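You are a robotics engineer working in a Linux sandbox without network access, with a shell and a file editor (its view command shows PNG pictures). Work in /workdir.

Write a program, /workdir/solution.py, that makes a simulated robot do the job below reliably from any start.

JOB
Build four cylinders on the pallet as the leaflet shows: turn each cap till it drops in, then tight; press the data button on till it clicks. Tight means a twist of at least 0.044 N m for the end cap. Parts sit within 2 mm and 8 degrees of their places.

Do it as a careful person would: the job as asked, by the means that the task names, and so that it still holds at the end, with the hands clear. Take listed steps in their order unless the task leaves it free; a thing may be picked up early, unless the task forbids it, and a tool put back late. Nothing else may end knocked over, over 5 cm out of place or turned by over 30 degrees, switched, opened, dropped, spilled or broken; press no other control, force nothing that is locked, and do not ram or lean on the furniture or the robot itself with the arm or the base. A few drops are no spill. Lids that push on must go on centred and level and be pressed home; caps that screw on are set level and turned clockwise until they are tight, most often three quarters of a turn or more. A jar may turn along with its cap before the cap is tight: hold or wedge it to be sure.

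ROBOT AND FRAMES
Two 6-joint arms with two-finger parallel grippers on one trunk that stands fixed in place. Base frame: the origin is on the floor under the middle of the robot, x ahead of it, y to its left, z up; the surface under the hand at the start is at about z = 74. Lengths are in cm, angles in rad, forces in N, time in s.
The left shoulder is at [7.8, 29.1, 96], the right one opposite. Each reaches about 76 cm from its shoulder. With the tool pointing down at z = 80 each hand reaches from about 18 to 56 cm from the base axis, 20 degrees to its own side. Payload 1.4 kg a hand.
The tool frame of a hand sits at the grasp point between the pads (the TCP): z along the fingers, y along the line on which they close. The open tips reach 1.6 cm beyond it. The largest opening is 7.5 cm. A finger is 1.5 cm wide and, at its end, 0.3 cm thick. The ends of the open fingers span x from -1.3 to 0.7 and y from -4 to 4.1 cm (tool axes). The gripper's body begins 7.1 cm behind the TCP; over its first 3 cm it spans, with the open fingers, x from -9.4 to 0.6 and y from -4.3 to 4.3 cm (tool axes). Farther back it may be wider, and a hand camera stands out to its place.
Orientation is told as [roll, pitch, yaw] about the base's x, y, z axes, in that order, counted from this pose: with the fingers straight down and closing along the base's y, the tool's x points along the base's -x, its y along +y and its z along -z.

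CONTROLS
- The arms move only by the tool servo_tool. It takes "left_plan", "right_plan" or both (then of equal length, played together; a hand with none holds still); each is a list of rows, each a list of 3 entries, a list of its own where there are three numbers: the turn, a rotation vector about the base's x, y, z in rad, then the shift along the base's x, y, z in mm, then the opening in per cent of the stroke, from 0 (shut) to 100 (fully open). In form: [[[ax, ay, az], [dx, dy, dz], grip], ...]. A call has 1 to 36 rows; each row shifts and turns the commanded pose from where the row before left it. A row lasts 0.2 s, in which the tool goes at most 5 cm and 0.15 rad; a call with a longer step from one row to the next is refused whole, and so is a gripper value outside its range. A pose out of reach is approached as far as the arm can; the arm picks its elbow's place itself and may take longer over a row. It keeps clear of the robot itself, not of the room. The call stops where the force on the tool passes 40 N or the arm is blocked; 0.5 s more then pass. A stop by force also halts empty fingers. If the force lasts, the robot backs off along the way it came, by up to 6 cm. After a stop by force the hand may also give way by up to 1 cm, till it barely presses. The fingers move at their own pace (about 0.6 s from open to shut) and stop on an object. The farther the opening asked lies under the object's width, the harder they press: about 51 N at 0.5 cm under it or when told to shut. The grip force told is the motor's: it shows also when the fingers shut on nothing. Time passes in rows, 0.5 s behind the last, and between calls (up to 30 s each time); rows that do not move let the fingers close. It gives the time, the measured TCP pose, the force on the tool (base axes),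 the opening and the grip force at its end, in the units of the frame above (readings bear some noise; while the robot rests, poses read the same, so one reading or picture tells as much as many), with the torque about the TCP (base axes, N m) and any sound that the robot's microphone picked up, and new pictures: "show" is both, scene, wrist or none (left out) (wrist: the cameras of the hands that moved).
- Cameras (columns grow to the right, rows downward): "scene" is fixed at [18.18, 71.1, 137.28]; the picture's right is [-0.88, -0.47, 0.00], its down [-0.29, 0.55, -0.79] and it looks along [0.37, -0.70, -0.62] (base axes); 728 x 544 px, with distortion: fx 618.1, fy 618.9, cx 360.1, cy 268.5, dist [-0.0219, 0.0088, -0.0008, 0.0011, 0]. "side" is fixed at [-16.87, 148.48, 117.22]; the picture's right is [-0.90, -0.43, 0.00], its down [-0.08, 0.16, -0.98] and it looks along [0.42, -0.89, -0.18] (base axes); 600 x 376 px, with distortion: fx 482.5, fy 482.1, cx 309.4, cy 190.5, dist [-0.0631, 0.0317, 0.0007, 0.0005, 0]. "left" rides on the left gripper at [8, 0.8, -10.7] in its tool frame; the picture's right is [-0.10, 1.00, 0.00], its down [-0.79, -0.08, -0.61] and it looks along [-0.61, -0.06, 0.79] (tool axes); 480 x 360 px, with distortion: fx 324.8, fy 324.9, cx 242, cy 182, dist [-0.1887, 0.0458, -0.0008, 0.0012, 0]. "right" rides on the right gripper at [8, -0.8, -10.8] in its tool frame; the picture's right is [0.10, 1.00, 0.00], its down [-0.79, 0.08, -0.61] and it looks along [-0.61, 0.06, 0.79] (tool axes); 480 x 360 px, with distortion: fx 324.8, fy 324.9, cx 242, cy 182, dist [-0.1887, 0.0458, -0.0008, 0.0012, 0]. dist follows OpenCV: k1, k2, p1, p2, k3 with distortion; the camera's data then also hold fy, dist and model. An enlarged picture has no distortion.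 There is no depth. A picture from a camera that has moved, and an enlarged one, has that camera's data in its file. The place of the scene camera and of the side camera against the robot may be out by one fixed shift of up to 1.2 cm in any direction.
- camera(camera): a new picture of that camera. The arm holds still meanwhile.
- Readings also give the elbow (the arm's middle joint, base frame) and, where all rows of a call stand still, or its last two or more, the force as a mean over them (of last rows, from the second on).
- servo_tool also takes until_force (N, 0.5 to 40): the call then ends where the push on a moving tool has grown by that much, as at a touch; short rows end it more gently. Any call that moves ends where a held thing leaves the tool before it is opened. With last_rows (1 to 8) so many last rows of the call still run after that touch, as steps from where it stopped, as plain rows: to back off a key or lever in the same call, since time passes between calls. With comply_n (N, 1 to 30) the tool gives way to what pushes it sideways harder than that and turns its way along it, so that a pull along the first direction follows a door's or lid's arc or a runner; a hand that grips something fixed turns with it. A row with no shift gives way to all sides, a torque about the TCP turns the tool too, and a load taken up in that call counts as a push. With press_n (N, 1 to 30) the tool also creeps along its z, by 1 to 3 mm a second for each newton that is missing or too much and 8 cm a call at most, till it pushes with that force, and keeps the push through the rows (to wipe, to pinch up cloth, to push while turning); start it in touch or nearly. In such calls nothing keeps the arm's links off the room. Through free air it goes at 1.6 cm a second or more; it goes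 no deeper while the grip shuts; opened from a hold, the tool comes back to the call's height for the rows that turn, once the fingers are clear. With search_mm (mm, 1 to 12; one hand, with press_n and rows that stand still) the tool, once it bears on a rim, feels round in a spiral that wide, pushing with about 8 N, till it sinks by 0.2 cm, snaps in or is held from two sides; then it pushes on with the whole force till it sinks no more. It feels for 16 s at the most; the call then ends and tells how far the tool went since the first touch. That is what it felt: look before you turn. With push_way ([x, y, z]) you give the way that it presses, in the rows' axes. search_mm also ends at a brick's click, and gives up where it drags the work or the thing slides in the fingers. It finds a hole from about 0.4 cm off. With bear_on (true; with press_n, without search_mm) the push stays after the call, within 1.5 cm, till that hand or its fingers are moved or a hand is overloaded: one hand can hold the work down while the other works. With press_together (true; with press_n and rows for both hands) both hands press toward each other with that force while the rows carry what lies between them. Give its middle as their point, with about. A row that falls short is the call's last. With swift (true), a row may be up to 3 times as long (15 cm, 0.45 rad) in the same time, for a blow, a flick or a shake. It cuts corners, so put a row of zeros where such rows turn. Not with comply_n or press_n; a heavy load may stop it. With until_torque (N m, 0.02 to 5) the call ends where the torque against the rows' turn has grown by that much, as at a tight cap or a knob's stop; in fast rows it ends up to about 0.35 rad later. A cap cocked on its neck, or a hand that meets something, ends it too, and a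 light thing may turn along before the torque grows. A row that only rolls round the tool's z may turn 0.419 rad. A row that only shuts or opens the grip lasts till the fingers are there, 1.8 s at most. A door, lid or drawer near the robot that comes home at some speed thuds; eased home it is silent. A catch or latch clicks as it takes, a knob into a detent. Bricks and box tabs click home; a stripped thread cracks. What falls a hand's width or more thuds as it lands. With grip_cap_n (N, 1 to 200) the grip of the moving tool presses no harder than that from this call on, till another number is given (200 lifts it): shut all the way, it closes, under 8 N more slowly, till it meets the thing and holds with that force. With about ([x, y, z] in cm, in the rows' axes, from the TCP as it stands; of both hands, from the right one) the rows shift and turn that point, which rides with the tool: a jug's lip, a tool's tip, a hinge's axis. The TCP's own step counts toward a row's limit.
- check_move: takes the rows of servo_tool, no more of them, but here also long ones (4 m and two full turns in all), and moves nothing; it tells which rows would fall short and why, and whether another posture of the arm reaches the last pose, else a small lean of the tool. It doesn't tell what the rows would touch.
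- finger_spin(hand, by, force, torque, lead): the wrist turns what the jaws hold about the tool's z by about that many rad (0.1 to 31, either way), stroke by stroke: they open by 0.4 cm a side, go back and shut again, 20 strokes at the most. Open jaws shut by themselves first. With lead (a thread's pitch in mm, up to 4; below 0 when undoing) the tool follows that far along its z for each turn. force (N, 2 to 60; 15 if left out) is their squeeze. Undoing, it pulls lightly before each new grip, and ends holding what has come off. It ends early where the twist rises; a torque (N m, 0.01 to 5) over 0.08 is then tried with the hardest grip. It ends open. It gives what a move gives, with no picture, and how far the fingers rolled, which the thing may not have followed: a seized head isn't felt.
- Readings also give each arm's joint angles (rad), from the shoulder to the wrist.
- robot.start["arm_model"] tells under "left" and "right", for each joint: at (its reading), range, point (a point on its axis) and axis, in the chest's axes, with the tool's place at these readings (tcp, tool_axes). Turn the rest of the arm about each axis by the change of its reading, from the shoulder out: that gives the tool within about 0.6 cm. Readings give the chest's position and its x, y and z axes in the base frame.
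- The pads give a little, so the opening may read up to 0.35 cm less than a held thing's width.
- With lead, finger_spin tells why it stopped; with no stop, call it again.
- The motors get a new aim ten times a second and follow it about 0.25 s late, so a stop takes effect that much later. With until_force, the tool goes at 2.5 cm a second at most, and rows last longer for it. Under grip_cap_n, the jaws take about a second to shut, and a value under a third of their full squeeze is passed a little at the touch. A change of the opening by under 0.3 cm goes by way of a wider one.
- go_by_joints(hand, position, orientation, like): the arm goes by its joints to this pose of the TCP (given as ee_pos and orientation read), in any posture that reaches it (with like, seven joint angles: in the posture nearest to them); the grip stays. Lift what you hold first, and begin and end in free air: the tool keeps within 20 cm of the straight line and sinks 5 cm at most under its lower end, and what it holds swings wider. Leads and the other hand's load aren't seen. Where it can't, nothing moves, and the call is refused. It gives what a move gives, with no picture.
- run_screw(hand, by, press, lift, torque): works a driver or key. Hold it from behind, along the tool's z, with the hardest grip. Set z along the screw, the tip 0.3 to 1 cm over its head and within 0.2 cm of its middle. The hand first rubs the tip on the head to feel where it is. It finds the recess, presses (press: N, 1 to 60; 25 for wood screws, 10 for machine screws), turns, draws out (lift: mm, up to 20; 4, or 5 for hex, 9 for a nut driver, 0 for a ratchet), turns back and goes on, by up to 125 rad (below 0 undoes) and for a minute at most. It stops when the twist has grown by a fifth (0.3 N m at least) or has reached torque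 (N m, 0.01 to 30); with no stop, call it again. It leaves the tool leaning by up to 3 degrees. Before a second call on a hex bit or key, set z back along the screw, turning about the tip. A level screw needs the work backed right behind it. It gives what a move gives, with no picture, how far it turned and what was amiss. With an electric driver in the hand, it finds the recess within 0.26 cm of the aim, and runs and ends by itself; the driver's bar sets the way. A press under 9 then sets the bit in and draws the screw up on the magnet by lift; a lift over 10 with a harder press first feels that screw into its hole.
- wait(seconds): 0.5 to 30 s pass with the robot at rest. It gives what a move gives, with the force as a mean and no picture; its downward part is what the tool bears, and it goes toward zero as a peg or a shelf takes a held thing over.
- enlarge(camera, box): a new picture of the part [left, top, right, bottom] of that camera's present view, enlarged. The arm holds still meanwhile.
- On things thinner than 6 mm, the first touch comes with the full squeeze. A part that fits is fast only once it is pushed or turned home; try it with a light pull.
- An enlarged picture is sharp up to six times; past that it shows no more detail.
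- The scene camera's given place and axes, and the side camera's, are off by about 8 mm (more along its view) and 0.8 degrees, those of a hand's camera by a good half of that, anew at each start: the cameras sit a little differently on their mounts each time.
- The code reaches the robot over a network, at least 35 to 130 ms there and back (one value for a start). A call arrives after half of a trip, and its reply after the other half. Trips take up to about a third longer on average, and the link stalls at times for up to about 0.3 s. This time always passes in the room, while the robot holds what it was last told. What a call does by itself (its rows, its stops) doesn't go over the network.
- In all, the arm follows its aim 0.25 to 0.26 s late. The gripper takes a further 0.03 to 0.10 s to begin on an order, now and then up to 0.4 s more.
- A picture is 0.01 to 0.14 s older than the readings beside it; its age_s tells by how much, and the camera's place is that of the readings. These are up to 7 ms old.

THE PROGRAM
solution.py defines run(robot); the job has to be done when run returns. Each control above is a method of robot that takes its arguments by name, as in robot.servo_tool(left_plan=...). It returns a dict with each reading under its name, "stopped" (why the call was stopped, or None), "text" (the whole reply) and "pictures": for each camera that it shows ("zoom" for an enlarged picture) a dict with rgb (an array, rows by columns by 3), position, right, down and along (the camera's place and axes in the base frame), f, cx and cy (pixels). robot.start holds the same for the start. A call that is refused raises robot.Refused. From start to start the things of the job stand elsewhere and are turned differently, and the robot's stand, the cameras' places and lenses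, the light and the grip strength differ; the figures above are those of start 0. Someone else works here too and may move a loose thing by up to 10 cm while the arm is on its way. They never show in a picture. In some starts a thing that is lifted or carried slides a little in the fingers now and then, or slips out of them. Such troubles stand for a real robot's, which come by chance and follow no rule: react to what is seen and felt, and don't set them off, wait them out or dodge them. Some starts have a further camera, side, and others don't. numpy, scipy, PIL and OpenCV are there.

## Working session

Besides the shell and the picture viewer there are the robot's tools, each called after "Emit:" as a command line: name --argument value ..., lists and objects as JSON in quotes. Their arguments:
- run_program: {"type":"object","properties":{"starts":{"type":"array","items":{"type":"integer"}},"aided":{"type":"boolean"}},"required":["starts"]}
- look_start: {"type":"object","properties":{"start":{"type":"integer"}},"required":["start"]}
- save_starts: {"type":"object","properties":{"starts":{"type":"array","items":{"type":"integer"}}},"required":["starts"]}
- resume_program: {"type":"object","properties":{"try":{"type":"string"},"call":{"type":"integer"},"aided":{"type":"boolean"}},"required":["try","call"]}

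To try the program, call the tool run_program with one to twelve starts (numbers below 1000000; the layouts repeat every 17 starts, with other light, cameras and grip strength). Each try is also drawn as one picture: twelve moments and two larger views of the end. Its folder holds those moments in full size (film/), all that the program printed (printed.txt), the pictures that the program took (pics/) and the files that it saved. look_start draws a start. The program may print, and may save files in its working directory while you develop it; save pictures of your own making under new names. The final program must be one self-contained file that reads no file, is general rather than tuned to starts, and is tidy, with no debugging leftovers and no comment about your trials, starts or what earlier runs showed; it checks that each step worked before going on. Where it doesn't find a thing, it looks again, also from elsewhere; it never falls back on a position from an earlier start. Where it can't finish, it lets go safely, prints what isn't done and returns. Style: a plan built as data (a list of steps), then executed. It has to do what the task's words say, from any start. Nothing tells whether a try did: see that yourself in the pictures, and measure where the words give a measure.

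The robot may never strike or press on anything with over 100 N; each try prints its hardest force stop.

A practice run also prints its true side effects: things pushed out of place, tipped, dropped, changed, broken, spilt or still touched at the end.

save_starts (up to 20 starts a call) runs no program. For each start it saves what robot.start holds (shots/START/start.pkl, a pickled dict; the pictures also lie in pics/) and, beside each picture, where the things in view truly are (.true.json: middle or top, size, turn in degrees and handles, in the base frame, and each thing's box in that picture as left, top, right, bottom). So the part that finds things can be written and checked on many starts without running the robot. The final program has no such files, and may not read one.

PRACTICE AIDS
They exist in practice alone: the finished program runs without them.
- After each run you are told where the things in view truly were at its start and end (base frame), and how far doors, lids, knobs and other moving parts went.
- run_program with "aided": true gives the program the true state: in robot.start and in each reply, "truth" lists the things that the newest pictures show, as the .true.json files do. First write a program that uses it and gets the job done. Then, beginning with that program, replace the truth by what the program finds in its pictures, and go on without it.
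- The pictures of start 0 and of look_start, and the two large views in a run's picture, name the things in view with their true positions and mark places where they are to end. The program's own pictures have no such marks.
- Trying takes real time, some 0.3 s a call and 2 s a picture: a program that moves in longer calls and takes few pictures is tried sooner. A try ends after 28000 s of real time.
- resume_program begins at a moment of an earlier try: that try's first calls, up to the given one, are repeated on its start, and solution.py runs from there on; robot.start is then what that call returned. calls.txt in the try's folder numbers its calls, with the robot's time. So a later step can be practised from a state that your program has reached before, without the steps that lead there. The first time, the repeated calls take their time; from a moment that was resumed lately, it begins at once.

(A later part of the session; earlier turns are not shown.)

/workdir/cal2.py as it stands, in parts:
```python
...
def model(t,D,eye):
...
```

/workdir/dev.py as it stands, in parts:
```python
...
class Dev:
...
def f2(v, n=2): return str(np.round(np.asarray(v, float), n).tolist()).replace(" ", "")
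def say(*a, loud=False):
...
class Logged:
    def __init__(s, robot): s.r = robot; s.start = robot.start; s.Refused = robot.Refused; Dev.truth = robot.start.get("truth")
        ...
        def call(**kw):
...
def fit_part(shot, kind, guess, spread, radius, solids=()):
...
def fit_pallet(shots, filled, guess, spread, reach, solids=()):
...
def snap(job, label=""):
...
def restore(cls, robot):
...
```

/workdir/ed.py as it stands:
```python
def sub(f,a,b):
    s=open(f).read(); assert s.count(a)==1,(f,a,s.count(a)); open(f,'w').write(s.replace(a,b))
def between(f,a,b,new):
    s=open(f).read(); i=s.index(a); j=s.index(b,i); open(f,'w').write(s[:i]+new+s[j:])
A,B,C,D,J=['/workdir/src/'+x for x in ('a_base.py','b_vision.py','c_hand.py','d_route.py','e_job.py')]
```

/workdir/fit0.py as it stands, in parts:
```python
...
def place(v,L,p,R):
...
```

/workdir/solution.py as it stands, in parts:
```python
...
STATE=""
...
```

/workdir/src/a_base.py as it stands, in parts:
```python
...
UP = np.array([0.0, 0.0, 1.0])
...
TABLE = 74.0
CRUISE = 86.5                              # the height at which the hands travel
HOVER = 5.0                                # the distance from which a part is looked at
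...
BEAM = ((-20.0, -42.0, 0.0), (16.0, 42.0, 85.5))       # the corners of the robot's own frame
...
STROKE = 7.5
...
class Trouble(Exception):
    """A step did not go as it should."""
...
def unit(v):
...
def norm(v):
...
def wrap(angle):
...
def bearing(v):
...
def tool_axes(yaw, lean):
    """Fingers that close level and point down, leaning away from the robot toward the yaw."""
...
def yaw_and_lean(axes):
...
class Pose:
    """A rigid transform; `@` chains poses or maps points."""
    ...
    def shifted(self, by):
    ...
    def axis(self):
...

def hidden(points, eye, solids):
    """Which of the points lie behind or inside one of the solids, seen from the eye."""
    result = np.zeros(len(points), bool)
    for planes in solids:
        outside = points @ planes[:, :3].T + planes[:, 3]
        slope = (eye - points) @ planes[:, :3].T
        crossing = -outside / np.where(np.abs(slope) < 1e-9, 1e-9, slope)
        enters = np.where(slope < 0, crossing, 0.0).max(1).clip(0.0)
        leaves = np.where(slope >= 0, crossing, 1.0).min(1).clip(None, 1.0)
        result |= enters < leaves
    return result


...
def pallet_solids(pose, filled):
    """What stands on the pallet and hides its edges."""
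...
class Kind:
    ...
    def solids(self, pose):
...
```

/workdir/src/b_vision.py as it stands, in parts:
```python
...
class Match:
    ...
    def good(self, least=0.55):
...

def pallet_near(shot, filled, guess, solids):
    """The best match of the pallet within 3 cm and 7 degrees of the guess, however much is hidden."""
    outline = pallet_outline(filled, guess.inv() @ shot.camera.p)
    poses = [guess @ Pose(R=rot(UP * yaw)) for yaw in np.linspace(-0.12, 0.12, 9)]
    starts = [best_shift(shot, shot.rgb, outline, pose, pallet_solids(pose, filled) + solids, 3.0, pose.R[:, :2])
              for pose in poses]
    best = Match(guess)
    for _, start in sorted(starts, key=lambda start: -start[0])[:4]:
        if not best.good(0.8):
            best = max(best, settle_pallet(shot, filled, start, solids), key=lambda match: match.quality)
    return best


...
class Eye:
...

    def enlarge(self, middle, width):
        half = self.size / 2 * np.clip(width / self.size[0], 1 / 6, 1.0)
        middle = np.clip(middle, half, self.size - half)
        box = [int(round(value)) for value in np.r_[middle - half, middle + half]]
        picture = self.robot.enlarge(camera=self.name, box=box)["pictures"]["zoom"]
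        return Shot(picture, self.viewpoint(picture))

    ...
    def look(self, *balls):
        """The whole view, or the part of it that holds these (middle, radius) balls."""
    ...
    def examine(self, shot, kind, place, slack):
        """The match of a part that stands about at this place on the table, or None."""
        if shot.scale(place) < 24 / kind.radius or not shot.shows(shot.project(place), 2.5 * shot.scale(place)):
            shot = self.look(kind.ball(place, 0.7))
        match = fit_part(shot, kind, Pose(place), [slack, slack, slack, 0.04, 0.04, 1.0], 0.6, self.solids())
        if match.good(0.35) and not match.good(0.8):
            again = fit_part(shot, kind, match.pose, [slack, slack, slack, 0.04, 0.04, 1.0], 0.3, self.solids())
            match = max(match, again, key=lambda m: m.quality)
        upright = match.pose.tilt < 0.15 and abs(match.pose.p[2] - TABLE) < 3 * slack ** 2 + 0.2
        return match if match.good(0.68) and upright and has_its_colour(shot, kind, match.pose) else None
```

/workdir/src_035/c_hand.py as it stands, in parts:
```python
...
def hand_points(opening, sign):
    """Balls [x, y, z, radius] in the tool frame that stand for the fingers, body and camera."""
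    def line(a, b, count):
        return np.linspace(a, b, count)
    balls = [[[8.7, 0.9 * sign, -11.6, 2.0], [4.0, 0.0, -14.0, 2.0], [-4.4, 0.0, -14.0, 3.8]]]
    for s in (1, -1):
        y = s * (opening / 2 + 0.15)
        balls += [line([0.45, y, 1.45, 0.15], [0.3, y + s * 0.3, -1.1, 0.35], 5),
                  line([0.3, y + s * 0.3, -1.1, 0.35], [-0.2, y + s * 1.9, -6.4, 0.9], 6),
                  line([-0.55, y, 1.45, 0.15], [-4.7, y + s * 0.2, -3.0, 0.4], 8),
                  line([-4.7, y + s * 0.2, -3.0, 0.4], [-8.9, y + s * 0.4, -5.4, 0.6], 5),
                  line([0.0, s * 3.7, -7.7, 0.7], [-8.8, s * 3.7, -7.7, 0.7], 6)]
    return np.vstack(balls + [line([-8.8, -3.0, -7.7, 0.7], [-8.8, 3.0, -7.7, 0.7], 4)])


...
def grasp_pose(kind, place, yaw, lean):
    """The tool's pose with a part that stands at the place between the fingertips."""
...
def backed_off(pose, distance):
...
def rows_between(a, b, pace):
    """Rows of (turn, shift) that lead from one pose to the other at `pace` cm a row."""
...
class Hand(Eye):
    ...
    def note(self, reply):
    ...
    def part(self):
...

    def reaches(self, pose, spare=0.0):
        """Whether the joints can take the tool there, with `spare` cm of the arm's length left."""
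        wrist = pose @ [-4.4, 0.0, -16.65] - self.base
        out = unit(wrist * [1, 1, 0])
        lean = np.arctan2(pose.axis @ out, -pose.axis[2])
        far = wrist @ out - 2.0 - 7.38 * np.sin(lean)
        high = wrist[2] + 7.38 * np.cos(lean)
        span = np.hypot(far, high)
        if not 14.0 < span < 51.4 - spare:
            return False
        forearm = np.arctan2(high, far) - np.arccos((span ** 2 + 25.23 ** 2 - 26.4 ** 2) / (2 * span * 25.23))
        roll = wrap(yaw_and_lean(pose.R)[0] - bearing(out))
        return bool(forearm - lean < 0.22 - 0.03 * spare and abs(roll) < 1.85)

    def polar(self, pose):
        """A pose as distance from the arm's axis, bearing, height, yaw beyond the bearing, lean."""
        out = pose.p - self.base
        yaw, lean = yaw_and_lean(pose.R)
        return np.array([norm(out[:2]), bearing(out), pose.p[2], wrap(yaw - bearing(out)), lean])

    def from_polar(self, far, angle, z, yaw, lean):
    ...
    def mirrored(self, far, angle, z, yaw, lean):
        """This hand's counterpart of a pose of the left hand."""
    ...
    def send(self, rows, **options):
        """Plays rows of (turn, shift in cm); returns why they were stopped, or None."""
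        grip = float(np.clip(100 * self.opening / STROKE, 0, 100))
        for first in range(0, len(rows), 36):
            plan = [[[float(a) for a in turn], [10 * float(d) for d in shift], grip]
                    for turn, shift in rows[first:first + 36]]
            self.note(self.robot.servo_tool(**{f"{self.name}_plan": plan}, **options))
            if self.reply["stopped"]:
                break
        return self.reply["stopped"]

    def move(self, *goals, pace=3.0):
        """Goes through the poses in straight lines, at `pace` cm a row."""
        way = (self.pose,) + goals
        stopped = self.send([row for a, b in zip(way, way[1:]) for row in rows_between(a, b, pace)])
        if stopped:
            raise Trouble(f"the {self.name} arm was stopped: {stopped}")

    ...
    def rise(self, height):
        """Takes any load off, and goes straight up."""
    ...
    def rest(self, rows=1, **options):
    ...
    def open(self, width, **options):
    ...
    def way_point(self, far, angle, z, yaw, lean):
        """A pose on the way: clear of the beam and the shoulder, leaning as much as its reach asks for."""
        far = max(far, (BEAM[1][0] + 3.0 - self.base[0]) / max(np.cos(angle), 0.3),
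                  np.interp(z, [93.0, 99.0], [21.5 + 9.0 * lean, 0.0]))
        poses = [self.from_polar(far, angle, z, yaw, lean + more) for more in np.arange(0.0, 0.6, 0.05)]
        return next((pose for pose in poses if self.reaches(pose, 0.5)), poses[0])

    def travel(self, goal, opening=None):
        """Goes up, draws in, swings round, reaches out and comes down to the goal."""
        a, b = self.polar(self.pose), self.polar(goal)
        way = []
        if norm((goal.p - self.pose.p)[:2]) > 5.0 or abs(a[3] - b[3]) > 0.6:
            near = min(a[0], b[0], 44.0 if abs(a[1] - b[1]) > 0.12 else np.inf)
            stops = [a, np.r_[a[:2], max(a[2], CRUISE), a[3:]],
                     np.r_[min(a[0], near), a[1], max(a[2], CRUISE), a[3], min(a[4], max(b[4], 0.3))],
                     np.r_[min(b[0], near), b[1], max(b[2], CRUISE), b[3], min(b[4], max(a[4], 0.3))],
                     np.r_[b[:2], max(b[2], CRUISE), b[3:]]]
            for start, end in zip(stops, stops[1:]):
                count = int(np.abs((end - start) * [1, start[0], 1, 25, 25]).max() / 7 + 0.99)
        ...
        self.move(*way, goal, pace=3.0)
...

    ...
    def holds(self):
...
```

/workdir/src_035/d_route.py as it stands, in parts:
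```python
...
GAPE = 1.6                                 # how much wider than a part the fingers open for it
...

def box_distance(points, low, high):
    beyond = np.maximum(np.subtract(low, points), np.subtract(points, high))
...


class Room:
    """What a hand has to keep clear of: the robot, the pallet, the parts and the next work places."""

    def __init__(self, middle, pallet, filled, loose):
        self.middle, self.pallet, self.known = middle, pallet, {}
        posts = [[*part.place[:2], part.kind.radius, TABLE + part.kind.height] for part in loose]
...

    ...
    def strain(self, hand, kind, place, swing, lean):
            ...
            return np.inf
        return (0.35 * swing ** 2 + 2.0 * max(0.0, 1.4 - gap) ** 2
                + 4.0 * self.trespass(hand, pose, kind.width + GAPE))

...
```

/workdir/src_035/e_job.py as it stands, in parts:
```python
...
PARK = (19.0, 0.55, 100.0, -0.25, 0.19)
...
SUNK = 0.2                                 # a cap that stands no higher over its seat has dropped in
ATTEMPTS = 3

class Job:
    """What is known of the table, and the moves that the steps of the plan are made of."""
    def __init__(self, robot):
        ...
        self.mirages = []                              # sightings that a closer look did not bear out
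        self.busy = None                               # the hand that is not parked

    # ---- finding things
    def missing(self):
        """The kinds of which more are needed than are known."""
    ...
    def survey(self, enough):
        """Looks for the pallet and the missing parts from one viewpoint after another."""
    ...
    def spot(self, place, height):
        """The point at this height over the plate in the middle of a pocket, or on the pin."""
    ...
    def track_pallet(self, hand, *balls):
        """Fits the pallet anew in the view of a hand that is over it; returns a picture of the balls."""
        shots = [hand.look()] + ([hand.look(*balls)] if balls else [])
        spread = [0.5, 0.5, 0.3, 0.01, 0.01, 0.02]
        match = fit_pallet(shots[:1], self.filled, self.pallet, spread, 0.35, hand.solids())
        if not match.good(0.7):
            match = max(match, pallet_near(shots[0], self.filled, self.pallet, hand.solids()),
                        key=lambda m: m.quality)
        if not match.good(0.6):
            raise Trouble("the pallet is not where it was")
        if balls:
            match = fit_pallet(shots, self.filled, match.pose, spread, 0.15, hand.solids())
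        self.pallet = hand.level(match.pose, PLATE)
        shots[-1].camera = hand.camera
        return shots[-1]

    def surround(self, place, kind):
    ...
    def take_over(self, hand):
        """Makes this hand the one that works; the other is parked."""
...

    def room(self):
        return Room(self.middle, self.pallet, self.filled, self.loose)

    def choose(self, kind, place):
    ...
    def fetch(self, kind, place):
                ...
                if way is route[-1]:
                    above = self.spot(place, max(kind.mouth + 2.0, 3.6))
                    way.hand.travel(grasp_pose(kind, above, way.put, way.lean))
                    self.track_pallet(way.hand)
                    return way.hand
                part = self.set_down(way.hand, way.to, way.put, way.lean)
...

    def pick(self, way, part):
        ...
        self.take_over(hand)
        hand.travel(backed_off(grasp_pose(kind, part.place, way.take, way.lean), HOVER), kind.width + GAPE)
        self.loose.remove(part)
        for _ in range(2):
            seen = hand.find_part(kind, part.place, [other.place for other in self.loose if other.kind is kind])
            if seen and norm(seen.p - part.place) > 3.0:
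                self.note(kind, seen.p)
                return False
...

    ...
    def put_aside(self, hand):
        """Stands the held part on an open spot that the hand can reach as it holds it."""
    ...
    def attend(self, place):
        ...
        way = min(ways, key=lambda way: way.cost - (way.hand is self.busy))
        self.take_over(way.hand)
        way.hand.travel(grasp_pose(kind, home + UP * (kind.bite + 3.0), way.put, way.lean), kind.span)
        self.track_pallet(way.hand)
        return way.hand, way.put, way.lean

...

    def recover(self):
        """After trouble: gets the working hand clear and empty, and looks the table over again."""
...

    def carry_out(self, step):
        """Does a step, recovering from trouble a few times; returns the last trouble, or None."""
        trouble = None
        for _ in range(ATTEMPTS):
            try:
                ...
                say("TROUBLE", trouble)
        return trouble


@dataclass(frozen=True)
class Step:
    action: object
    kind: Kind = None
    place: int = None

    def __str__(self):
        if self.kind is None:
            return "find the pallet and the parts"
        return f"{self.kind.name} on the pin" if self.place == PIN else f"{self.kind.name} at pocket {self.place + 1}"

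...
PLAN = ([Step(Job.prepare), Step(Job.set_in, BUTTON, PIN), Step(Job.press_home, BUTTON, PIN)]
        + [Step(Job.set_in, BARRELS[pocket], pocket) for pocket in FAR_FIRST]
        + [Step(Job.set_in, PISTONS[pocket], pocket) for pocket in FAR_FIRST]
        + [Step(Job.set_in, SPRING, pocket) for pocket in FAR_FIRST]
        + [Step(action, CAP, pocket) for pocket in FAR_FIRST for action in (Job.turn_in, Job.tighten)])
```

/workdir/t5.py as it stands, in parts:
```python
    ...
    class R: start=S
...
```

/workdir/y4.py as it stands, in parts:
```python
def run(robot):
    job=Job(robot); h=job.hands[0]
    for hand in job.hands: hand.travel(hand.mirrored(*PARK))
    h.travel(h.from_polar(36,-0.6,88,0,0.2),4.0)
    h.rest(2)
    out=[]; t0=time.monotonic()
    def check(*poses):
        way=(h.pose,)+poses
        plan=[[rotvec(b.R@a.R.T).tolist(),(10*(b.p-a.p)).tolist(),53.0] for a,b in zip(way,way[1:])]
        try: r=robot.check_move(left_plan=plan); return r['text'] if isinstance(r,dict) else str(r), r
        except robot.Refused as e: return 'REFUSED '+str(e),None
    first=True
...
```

View /workdir/m.png

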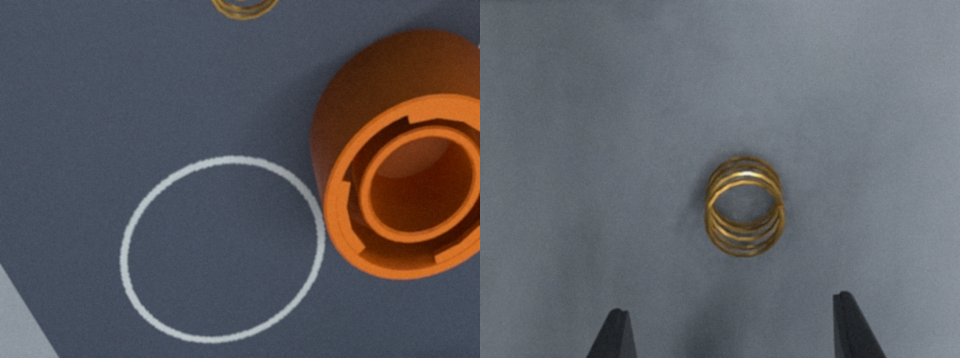

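```bash
cd /workdir; python3 - <<'E'
exec(open('ed.py').read())
between(B,'''        match = fit_part(shot, kind, Pose(place), [slack''','''        return match if match.good(0.68)''','''        spread = [slack, slack, slack, 0.04, 0.04, 1.0]
        match = fit_part(shot, kind, Pose(place), spread, 0.6, self.solids())
        for nearer in (0.0, 1.2, -1.2):
            if match.good(0.33) and not match.good(0.78):
                guess = match.pose.shifted(nearer * unit(shot.camera.p - match.pose.p))
                match = max(match, fit_part(shot, kind, guess, spread, 0.3, self.solids()), key=lambda m: m.quality)
        upright = match.pose.tilt < 0.15 and abs(match.pose.p[2] - TABLE) < 3.2 * slack
''')
sub(B,'''def pallet_near(shot, filled, guess, solids):
    """The best match of the pallet within 3 cm and 7 degrees of the guess, however much is hidden."""''','''def pallet_near(shot, filled, guess, radius, solids):
    """The best match of the pallet within the radius and 7 degrees of the guess, however much is hidden."""''')
sub(B,'''pallet_solids(pose, filled) + solids, 3.0, pose.R[:, :2])''','''pallet_solids(pose, filled) + solids, radius, pose.R[:, :2])''')
sub(B,'''        picture = self.robot.enlarge(camera=self.name, box=box)["pictures"]["zoom"]
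''','''        picture = self.call(self.robot.enlarge, camera=self.name, box=box)["pictures"]["zoom"]
''')
sub(B,'''    def enlarge(self, middle, width):''','''    def call(self, control, **arguments):
        try:
            return control(**arguments)
        except self.robot.Refused as refusal:
            raise Trouble(f"the robot refused a call: {refusal}") from refusal

    def enlarge(self, middle, width):''')
sub(C,'''self.note(self.robot.servo_tool(**{f"{self.name}_plan": plan}, **options))''','''self.note(self.call(self.robot.servo_tool, **{f"{self.name}_plan": plan}, **options))''')
sub(C,'''[-8.9, y + s * 0.4, -5.4, 0.6], 5)''','''[-8.9, y + s * 0.4, -5.4, 1.2], 5)''')
between(C,'''    def reaches(self, pose, spare=0.0):''','''    def polar(self, pose):''','''    def posture(self, pose):
        """For a pose of the tool: how far the wrist is from the shoulder, and its bend and roll."""
        pose = Pose(pose.p - UP * self.sag, pose.R @ self.skew.T)
        wrist = pose @ [-4.4, 0.0, -16.65] - self.base
        out = unit(wrist * [1, 1, 0])
        lean = np.arctan2(pose.axis @ out, -pose.axis[2])
        far = wrist @ out - 2.0 - 7.38 * np.sin(lean)
        high = wrist[2] + 7.38 * np.cos(lean)
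        span = np.hypot(far, high)
        elbow = np.arccos(np.clip((span ** 2 + 25.23 ** 2 - 26.4 ** 2) / (2 * span * 25.23), -1.0, 1.0))
        return span, np.arctan2(high, far) - elbow - lean, wrap(yaw_and_lean(pose.R)[0] - bearing(out))

    def reaches(self, pose, spare):
        """Whether the joints can take the tool there, with `spare` cm of the arm's length left."""
        span, bend, roll = self.posture(pose)
        return bool(14.0 < span < 51.4 - spare and bend < 0.22 - 0.03 * spare and abs(roll) < 1.85)

''')
between(C,'''        """Goes through the poses in straight lines''','''        if stopped:
            raise Trouble(f"the {self.name} arm was stopped''','''        """Goes through the poses in straight lines, at `pace` cm a row; stretched, the arm would swing."""
        way, rows = (self.pose,) + goals, []
        for a, b in zip(way, way[1:]):
            span = max(self.posture(a)[0], self.posture(b)[0])
            rows += rows_between(a, b, min(pace, np.interp(span, [45.0, 49.0], [3.0, 1.2])))
        stopped = self.send(rows)
''')
between(C,'''        far = max(far, (BEAM[1][0] + 3.0''','''    def travel(''','''        far = max(far, np.interp(z, [93.0, 99.0], [21.5 + 9.0 * lean, 0.0]))
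        balls = hand_points(STROKE, self.sign)
        pose = self.from_polar(far, angle, z, yaw, lean)
        while (box_distance(pose @ balls[:, :3], *BEAM) - balls[:, 3]).min() < 2.0:
            pose = pose.shifted([0.5, 0.0, 0.0])
        poses = [Pose(pose.p, tool_axes(angle + yaw, lean + more)) for more in np.arange(0.0, 0.6, 0.05)]
        return next((pose for spare in (1.5, 0.5) for pose in poses if self.reaches(pose, spare)), poses[0])

''')
# move box_distance up to the geometry
s=open(D).read(); i=s.index('def box_distance'); j=s.index('class Room:'); fn=s[i:j]; open(D,'w').write(s[:i]+s[j:])
sub(A,'def hidden(points, eye, solids):',fn+'def hidden(points, eye, solids):')
sub(D,'''    def __init__(self, middle, pallet, filled, loose):
        self.middle, self.pallet, self.known = middle, pallet, {}''','''    def __init__(self, middle, pallet, filled, loose, tried):
        self.middle, self.pallet, self.tried, self.known = middle, pallet, tried, {}''')
sub(D,'''        return (0.35 * swing ** 2 + 2.0 * max(0.0, 1.4 - gap) ** 2
''','''        failures = sum(other is hand and norm(at - place) < 3.0 and abs(wrap(turn - yaw)) < 0.3
                       for other, at, turn in self.tried)
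        return (0.35 * swing ** 2 + 2.0 * max(0.0, 1.4 - gap) ** 2 + 0.3 * failures
''')
sub(J,'''        self.busy = None                               # the hand that is not parked
''','''        self.tried = []                                # (hand, point, yaw) of the present step's attempts
        self.busy = None                               # the hand that is not parked
''')
sub(J,'self.filled, self.loose)\n','self.filled, self.loose, self.tried)\n')
between(J,'''        shots = [hand.look()] + ([hand.look(*balls)]''','''        if balls:
            match = fit_pallet(shots, self''','''        spread = [0.5, 0.5, 0.3, 0.01, 0.01, 0.02]
        for radius in (3.0, 6.0):
            shots = [hand.look()] + ([hand.look(*balls)] if balls else [])
            match = fit_pallet(shots[:1], self.filled, self.pallet, spread, 0.35, hand.solids())
            if not match.good(0.7):
                match = max(match, pallet_near(shots[0], self.filled, self.pallet, radius, hand.solids()),
                            key=lambda m: m.quality)
            if match.good(0.6):
                break
            hand.rest(3)
        else:
            raise Trouble("the pallet is not where it was")
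''')
sub(J,'''    def room(self):''','''    def come_over(self, hand, kind, place, height, yaw, lean, opening=None):
        """Takes the hand to where it holds a part of this kind at a height over the place."""
        self.take_over(hand)
        for _ in range(3):
            above = self.spot(place, height)
            if not hand.reaches(grasp_pose(kind, self.spot(place, kind.seat), yaw, lean), 0.2):
                break
            hand.travel(grasp_pose(kind, above, yaw, lean), opening)
            self.track_pallet(hand)
            if norm(self.spot(place, height) - above) < 1.5:
                return
        raise Trouble("the pallet has moved away")

    def room(self):''')
sub(J,'''                    above = self.spot(place, max(kind.mouth + 2.0, 3.6))
                    way.hand.travel(grasp_pose(kind, above, way.put, way.lean))
                    self.track_pallet(way.hand)
''','''                    self.tried.append((way.hand, way.to, way.put))
                    self.come_over(way.hand, kind, place, max(kind.mouth + 2.0, 3.6), way.put, way.lean)
''')
sub(J,'''        self.take_over(way.hand)
        way.hand.travel(grasp_pose(kind, home + UP * (kind.bite + 3.0), way.put, way.lean), kind.span)
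        self.track_pallet(way.hand)
''','''        self.come_over(way.hand, kind, place, kind.seat + kind.bite + 3.0, way.put, way.lean, kind.span)
''')
sub(J,'''        hand.travel(backed_off(grasp_pose(kind, part.place, way.take, way.lean), HOVER), kind.width + GAPE)
''','''        self.tried.append((hand, part.place, way.take))
        hand.travel(backed_off(grasp_pose(kind, part.place, way.take, way.lean), HOVER), kind.width + GAPE)
''')
sub(J,'''            if seen and norm(seen.p - part.place) > 3.0:
''','''            if seen and (norm(seen.p - part.place) > 3.0
                         or not hand.reaches(grasp_pose(kind, seen.p, way.take, way.lean), 0.4)):
''')
sub(J,'''        trouble = None
        for _ in range(ATTEMPTS):''','''        trouble, self.tried = None, []
        for _ in range(ATTEMPTS):''')
sub(J,'ATTEMPTS = 3','ATTEMPTS = 4')
s=open(J).read()
s=s.replace('''        return trouble


@dataclass(frozen=True)''','''        return trouble

    def finish(self):
        """Puts down whatever is still held and parks the hands."""
        for hand in sorted(self.hands, key=lambda hand: hand is not self.busy):
            for tidy in (self.get_clear, self.empty, lambda hand: hand.travel(hand.mirrored(*PARK))):
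                try:
                    tidy(hand)
                except Trouble as trouble:
                    print(f"in clearing up: {trouble}")


@dataclass(frozen=True)''')
i=s.index('    def recover(self):'); j=s.index('    def carry_out')
s=s[:i]+'''    def get_clear(self, hand):
        """Opens the fingers from anything but a part that they rightly hold, and lifts the hand."""
        if not hand.holds():
            hand.kind, hand.opening = None, max(hand.opening, hand.width + 1.0)
        hand.rest(3)
        hand.rise(np.clip(CRUISE - hand.pose.p[2], 0.0, 5.0))

    def empty(self, hand):
        if hand.kind:
            self.take_over(hand)
            self.put_aside(hand)

    def recover(self):
        """After trouble: gets the working hand clear and empty, and looks the table over again."""
        if self.busy:
            self.get_clear(self.busy)
        self.survey(lambda: not self.missing())
        for hand in self.hands:
            self.empty(hand)

'''+s[j:]
s+='''

def run(robot):
    job, steps = Job(robot), list(PLAN)
    while steps and job.carry_out(steps[0]) is None:
        steps.pop(0)
    job.finish()
    if steps:
        print("Not done: " + "; ".join(str(step) for step in steps))
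'''
open(J,'w').write(s)
E
grep -n "kind.edges" dev.py src/*.py; cat t5.py | head -40; cat st.py
```

```text
dev.py:44:    if OVERLAYS: overlay(shot, kind.name.replace(" ", "_"), (kind.outline(m.pose.inv() @ shot.camera.p), m.pose, kind.solids(m.pose) + list(solids), None if kind.edges else shot.wire(m.pose.p)))
src/a_base.py:234:    return np.vstack(pieces + [round_outline(kind.edges[:3], eye) for kind in filled[PIN]])
from offline import *; import time
NAMES={k.name:k for k in KINDS}; NAMES['coil spring']=SPRING
for n in range(17):
    S=pickle.load(open(f'shots/{n}/start.pkl','rb'))
    class R: start=S
    H=[Hand(R,'left'),Hand(R,'right')]; T={}
    for g in glob.glob(f'shots/{n}/pics/*.true.json'):
        d=json.load(open(g)); d=d['things'] if isinstance(d,dict) else d
        for t in d: T[tuple(t['centre'])]=t
    T=list(T.values()); p=[t for t in T if 'pallet' in t['name']][0]; pal=Pose([*p['centre'][:2],PLATE],rot(UP*np.radians(p['yaw'])))
    L=[Loose(NAMES[t['name']],np.r_[t['centre'][:2],TABLE]) for t in T if t is not p]; filled=[[] for _ in range(5)]; out=[]; t0=time.time()
    for kind,i in [(WIDE_BARREL,0),(WIDE_BARREL,1),(NARROW_BARREL,2),(NARROW_BARREL,3),(LARGE_PISTON,0),(LARGE_PISTON,1),(SMALL_PISTON,2),(SMALL_PISTON,3)]+[(SPRING,i) for i in range(4)]+[(CAP,i) for i in range(4)]:
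        room=Room(pal,filled,L); end=pal@np.r_[POCKETS[i],kind.seat]
        C=[(w[0],l) for l in L if l.kind is kind for w in [room.carries(H,kind,l.place,end)] if w]
        if C:
            w,l=min(C,key=lambda c:c[0].cost); out.append(f"{w.hand.name[0]}{w.lean:.1f}/{w.cost:.1f}"); L.remove(l)
        else:
            l=[l for l in L if l.kind is kind]; out.append('RELAY' if l else '-'); L=[x for x in L if x not in l[:1]]
        filled[i].append(kind)
    print(n,' '.join(out),round(time.time()-t0))
import sys,glob,re
for r in sys.argv[1].split(','):
  for d in sorted(glob.glob(f'/workdir/runs/{r}*')):
    out=[];cur=None
    for l in open(d+'/log.txt'):
        m=re.match(r'\[(\d+) \d+s\] (\S+) (.*)',l)
        if not m: continue
        if m[2]=='STEP':
            w=m[3].split(); cur=[f"{w[0]}:{w[1][:3]}@{m[1]}",0,[],0]; out.append(cur)
        elif m[2]=='peck': cur[1]+=1
        elif m[2]=='hover': cur[3]+=1
        elif m[2]=='inspect':
            v=re.search(r'\[(.*?)\] \[(.*?)\] (\S+) (\d+)',m[3]); cur[2].append(f"z{v[1].split(',')[2]}".replace('0.','.'))
        elif m[2]=='TROUBLE': cur[2].append('!'+m[1])
    print(d.split('/')[-1],' | '.join(f"{a} h{h}p{b} {' '.join([x for x in c[:-1] if x[0]=='!']+c[-1:])}" for a,b,c,h in out))
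```

```bash
cd /workdir; sed -i 's/None if kind.edges else shot.wire(m.pose.p))/None)/' dev.py; cat > y1.py <<'E'
import os
def run(robot):
    robot=Logged(robot); Dev.most=MOST; Dev.longest=LONGEST
    job,first=restore(Job,robot) if STATE else (Job(robot),0)
    try:
        for n in range(first,LAST):
            snap(job,n); say('STEP',n,PLAN[n])
            t=job.carry_out(PLAN[n])
            if t: say('GAVE UP',n,PLAN[n],t,loud=True); break
            if n==0: say('pallet',job.pallet.p,job.middle,[k.name for k in job.missing()],' '.join(f"{p.kind.name[:3]}{f2(p.place[:2],0)}" for p in job.loose))
        else: snap(job,LAST)
        job.finish()
    finally: say('real',time.monotonic()-Dev.began,'cpu',time.process_time(),loud=True); pickle.dump(Dev.fits, open("fits.pkl", "wb"))
E
cat > mk.sh <<'E'
# mk.sh LAST MOST LONGEST [RUN CALL]
( echo "LAST=$1; MOST=$2; LONGEST=$3"; cat y1.py ) > x.py; shift 3; python3 build.py x.py "$@" noov
E
sh mk.sh 17 220 420 033_start5 609
```

```text
resume 15
```

Emit:
resume_program --try "033_start5" --call 609 --aided true

```text
start 5: the program ran to its end; ended at 698 s after 102 calls; force stops 0; side effects: none; picture: runs/039_start5/film.png
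truly, at the start (base frame, cm): workpiece pallet middle [38.3, -8.9, 76.4], turned 0.0 degrees; wide-bore barrel middle [39.9, 7.8, 75.2], turned -160.0 degrees; large piston middle [20.5, -17.5, 75.1], turned -20.0 degrees; coil spring middle [46.7, 3.7, 74.8], turned 42.0 degrees; narrow-bore barrel middle [53.6, 9.8, 75.2], turned -147.0 degrees; small piston middle [30.5, 7.6, 75.1], turned -8.0 degrees; coil spring middle [38.9, -41.7, 74.8], turned 119.0 degrees; wide-bore barrel middle [20.7, -11.0, 75.2], turned 87.0 degrees; large piston middle [30.3, 13.0, 75.1], turned -146.0 degrees; coil spring middle [45.9, -21.5, 74.8], turned -101.0 degrees; narrow-bore barrel middle [50.4, -6.8, 75.2], turned 159.0 degrees; small piston middle [23.5, 10.9, 75.1], turned 93.0 degrees; coil spring middle [30.3, -33.9, 74.8], turned -22.0 degrees; end cap middle [40.8, -27.4, 74.4], turned -167.0 degrees; end cap middle [43.9, -36.0, 74.4], turned 108.0 degrees; end cap middle [51.5, -18.2, 74.4], turned 54.0 degrees
truly, at the end (base frame, cm): workpiece pallet middle [38.3, -8.9, 76.4], turned 0.0 degrees; wide-bore barrel middle [41.7, -3.3, 78.7], turned -180.0 degrees; large piston middle [35.0, -14.5, 78.8], turned -36.0 degrees; narrow-bore barrel middle [35.1, -3.4, 78.7], turned 171.0 degrees; small piston middle [41.6, -14.5, 78.8], turned -40.0 degrees; coil spring middle [35.0, -14.5, 79.0], turned 136.0 degrees; wide-bore barrel middle [34.9, -14.4, 78.7], turned 51.0 degrees; large piston middle [41.7, -3.3, 78.8], turned -178.0 degrees; coil spring middle [41.6, -14.5, 79.0], turned -76.0 degrees; narrow-bore barrel middle [41.6, -14.5, 78.7], turned -176.0 degrees; coil spring middle [41.8, -3.3, 79.0], turned 16.0 degrees; end cap middle [40.8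, -27.4, 74.4], turned -167.0 degrees; end cap middle [43.9, -36.0, 74.4], turned 108.0 degrees; end cap middle [51.5, -18.2, 74.4], turned 54.0 degrees; end cap middle [41.7, -3.3, 80.0], turned -62.0 degrees; data button middle [38.3, -8.9, 78.9], turned 25.0 degrees
[711 698s] real 181.76 cpu 14.0
```

```bash
cd /workdir; cat sm.py; grep -E "STEP|hover|laid|inspect|pinch|regrip|lifted|pressed|turned|TROUBLE" runs/039_start5/log.txt | cut -c1-330
```

```text
import sys,glob,re
for r in sys.argv[1].split(','):
    pat=re.compile(sys.argv[2] if len(sys.argv)>2 else 'STEP|peck|inspect|pressed|turned|TROUBLE|real')
    for d in sorted(glob.glob(f'/workdir/runs/{r}*')):
        print(d)
        for l in open(d+'/log.txt'):
            if pat.search(l): print(re.sub(r' \d+s\]',']',l.rstrip())[:int(sys.argv[3]) if len(sys.argv)>3 else 170].replace('-bore barrel','').replace(' piston','P'))
[610 0s] STEP 15 end cap at pocket 1
[625 589s] hover end cap [0.11,-0.01,0.51] [-0.21,0.15] [0.0,0.0,0.0]
[628 591s] hover end cap [0.09,-0.01,0.34] [-0.12,0.21] [0.0,0.0,0.0]
[630 594s] laid barrel 41.7,-3.3 z78.7 y-171 t0 cap 41.7,-3.5 z80.4 y22 t0
[632 594s] inspect end cap [0.08,-0.07,0.43] [-0.46,0.03] 0.98 80 barrel 41.7,-3.3 z78.7 y-171 t0
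[634 597s] regrip 3.84 [-0.13,0.03,-0.19] 2.44 barrel 41.7,-3.3 z78.7 y-171 t0
[635 598s] lifted 3.84 barrel 41.7,-3.3 z78.7 y-171 t0
[641 603s] hover end cap [0.31,0.12,1.18] [-0.81,-0.68] [0.0,0.0,0.0]
[644 605s] hover end cap [-0.07,-0.22,0.28] [0.12,-0.03] [0.0,0.0,0.0]
[647 607s] hover end cap [0.14,0.01,0.53] [-0.01,-0.42] [0.0,0.0,0.0]
[650 609s] hover end cap [0.13,0.01,0.45] [-0.11,-0.06] [0.0,0.0,0.0]
[652 612s] laid barrel 41.7,-3.3 z78.7 y-171 t0 cap 41.7,-3.4 z80.3 y-8 t4
[654 612s] inspect end cap [0.05,-0.06,0.34] [-0.26,4.23] 0.98 82 barrel 41.7,-3.3 z78.7 y-171 t0
[661 621s] pinched 3.93 barrel 41.6,-3.3 z78.7 y-171 t0
[663 624s] unpinched barrel 41.6,-3.3 z78.7 y-171 t0
[669 634s] pinched 3.96 barrel 41.6,-3.4 z78.8 y-171 t0 cap 41.5,-3.4 z80.1 y-8 t0
[671 636s] unpinched barrel 41.6,-3.4 z78.7 y-171 t0 cap 41.6,-3.4 z80.0 y-8 t0
[673 636s] inspect end cap [-0.05,-0.02,0.03] [-1.19,0.14] 0.89 80 barrel 41.6,-3.4 z78.7 y-171 t0
[674 638s] STEP 16 end cap at pocket 1
[678 642s] inspect end cap [-0.04,-0.06,0.08] [-0.12,-0.27] 0.98 80 barrel 41.6,-3.4 z78.7 y-171 t0
[681 646s] inspect end cap [-0.06,-0.07,0.12] [-0.06,-0.13] 0.95 78 barrel 41.6,-3.4 z78.7 y-171 t0
[682 649s] pressed 14.0 [-0.37,0.06,-0.02] [2.0, 1.5, 16.4] 
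[683 652s] turned 16.54 [-0.29,-0.04,-0.04] [-2.2, 0.0, 15.6] [-0.02, 0.07, 0.12] barrel 41.6,-3.4 z78.7 y-171 t0 None
[684 655s] turned 33.48 [-0.26,-0.13,-0.06] [-0.6, 0.3, 15.8] [-0.06, 0.05, 0.02] barrel 41.6,-3.4 z78.7 y-172 t0 None
[685 657s] turned 51.15 [-0.14,-0.19,-0.07] [-1.0, -0.5, 14.2] [0.05, 0.06, 0.08] barrel 41.7,-3.4 z78.7 y-174 t0 None
[686 659s] turned 68.29 [-0.09,-0.08,-0.1] [-1.3, -1.9, 15.4] [0.02, 0.0, 0.05] barrel 41.7,-3.4 z78.7 y-178 t0 None
[689 662s] inspect end cap [0.12,0.01,-0.09] [-0.34,0.28] 1.0 78 barrel 41.7,-3.4 z78.7 y-178 t0
[692 670s] inspect end cap [0.04,0.08,-0.06] [0.37,-0.38] 0.95 77 barrel 41.7,-3.4 z78.7 y-178 t0
[693 674s] pressed 14.0 [-0.17,-0.13,0.03] [3.8, 2.1, 16.4] 
[694 676s] turned 5.35 [0.01,-0.38,0.41] [1.4, 1.3, -1.4] [-0.03, -0.01, -0.04] barrel 41.7,-3.3 z78.7 y-179 t0 stopped in row 3 (right hand): the torque grew by the amount asked; the commanded pose is now the measured one
[697 677s] inspect end cap [0.04,0.07,0.0] [0.46,-0.12] 0.97 77 barrel 41.7,-3.3 z78.7 y-179 t0
[700 680s] inspect end cap [0.04,0.09,-0.06] [0.17,0.31] 0.96 79 barrel 41.7,-3.3 z78.7 y-179 t0
[701 683s] pressed 14.0 [-0.29,-0.04,0.02] [0.3, 0.4, 15.0] 
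[702 684s] turned 2.38 [-0.17,-0.0,0.39] [1.4, 1.3, -0.3] [0.01, 0.01, -0.03] barrel 41.7,-3.3 z78.7 y-180 t0 stopped in row 3 (right hand): the torque grew by the amount asked; the commanded pose is now the measured one
[705 686s] inspect end cap [0.04,0.08,-0.05] [0.48,0.11] 0.99 76 barrel 41.7,-3.3 z78.7 y-180 t0
```

```bash
cd /workdir; sh mk.sh 23 2600 4000; cp -r src src_040
```

```text
(no output)
```

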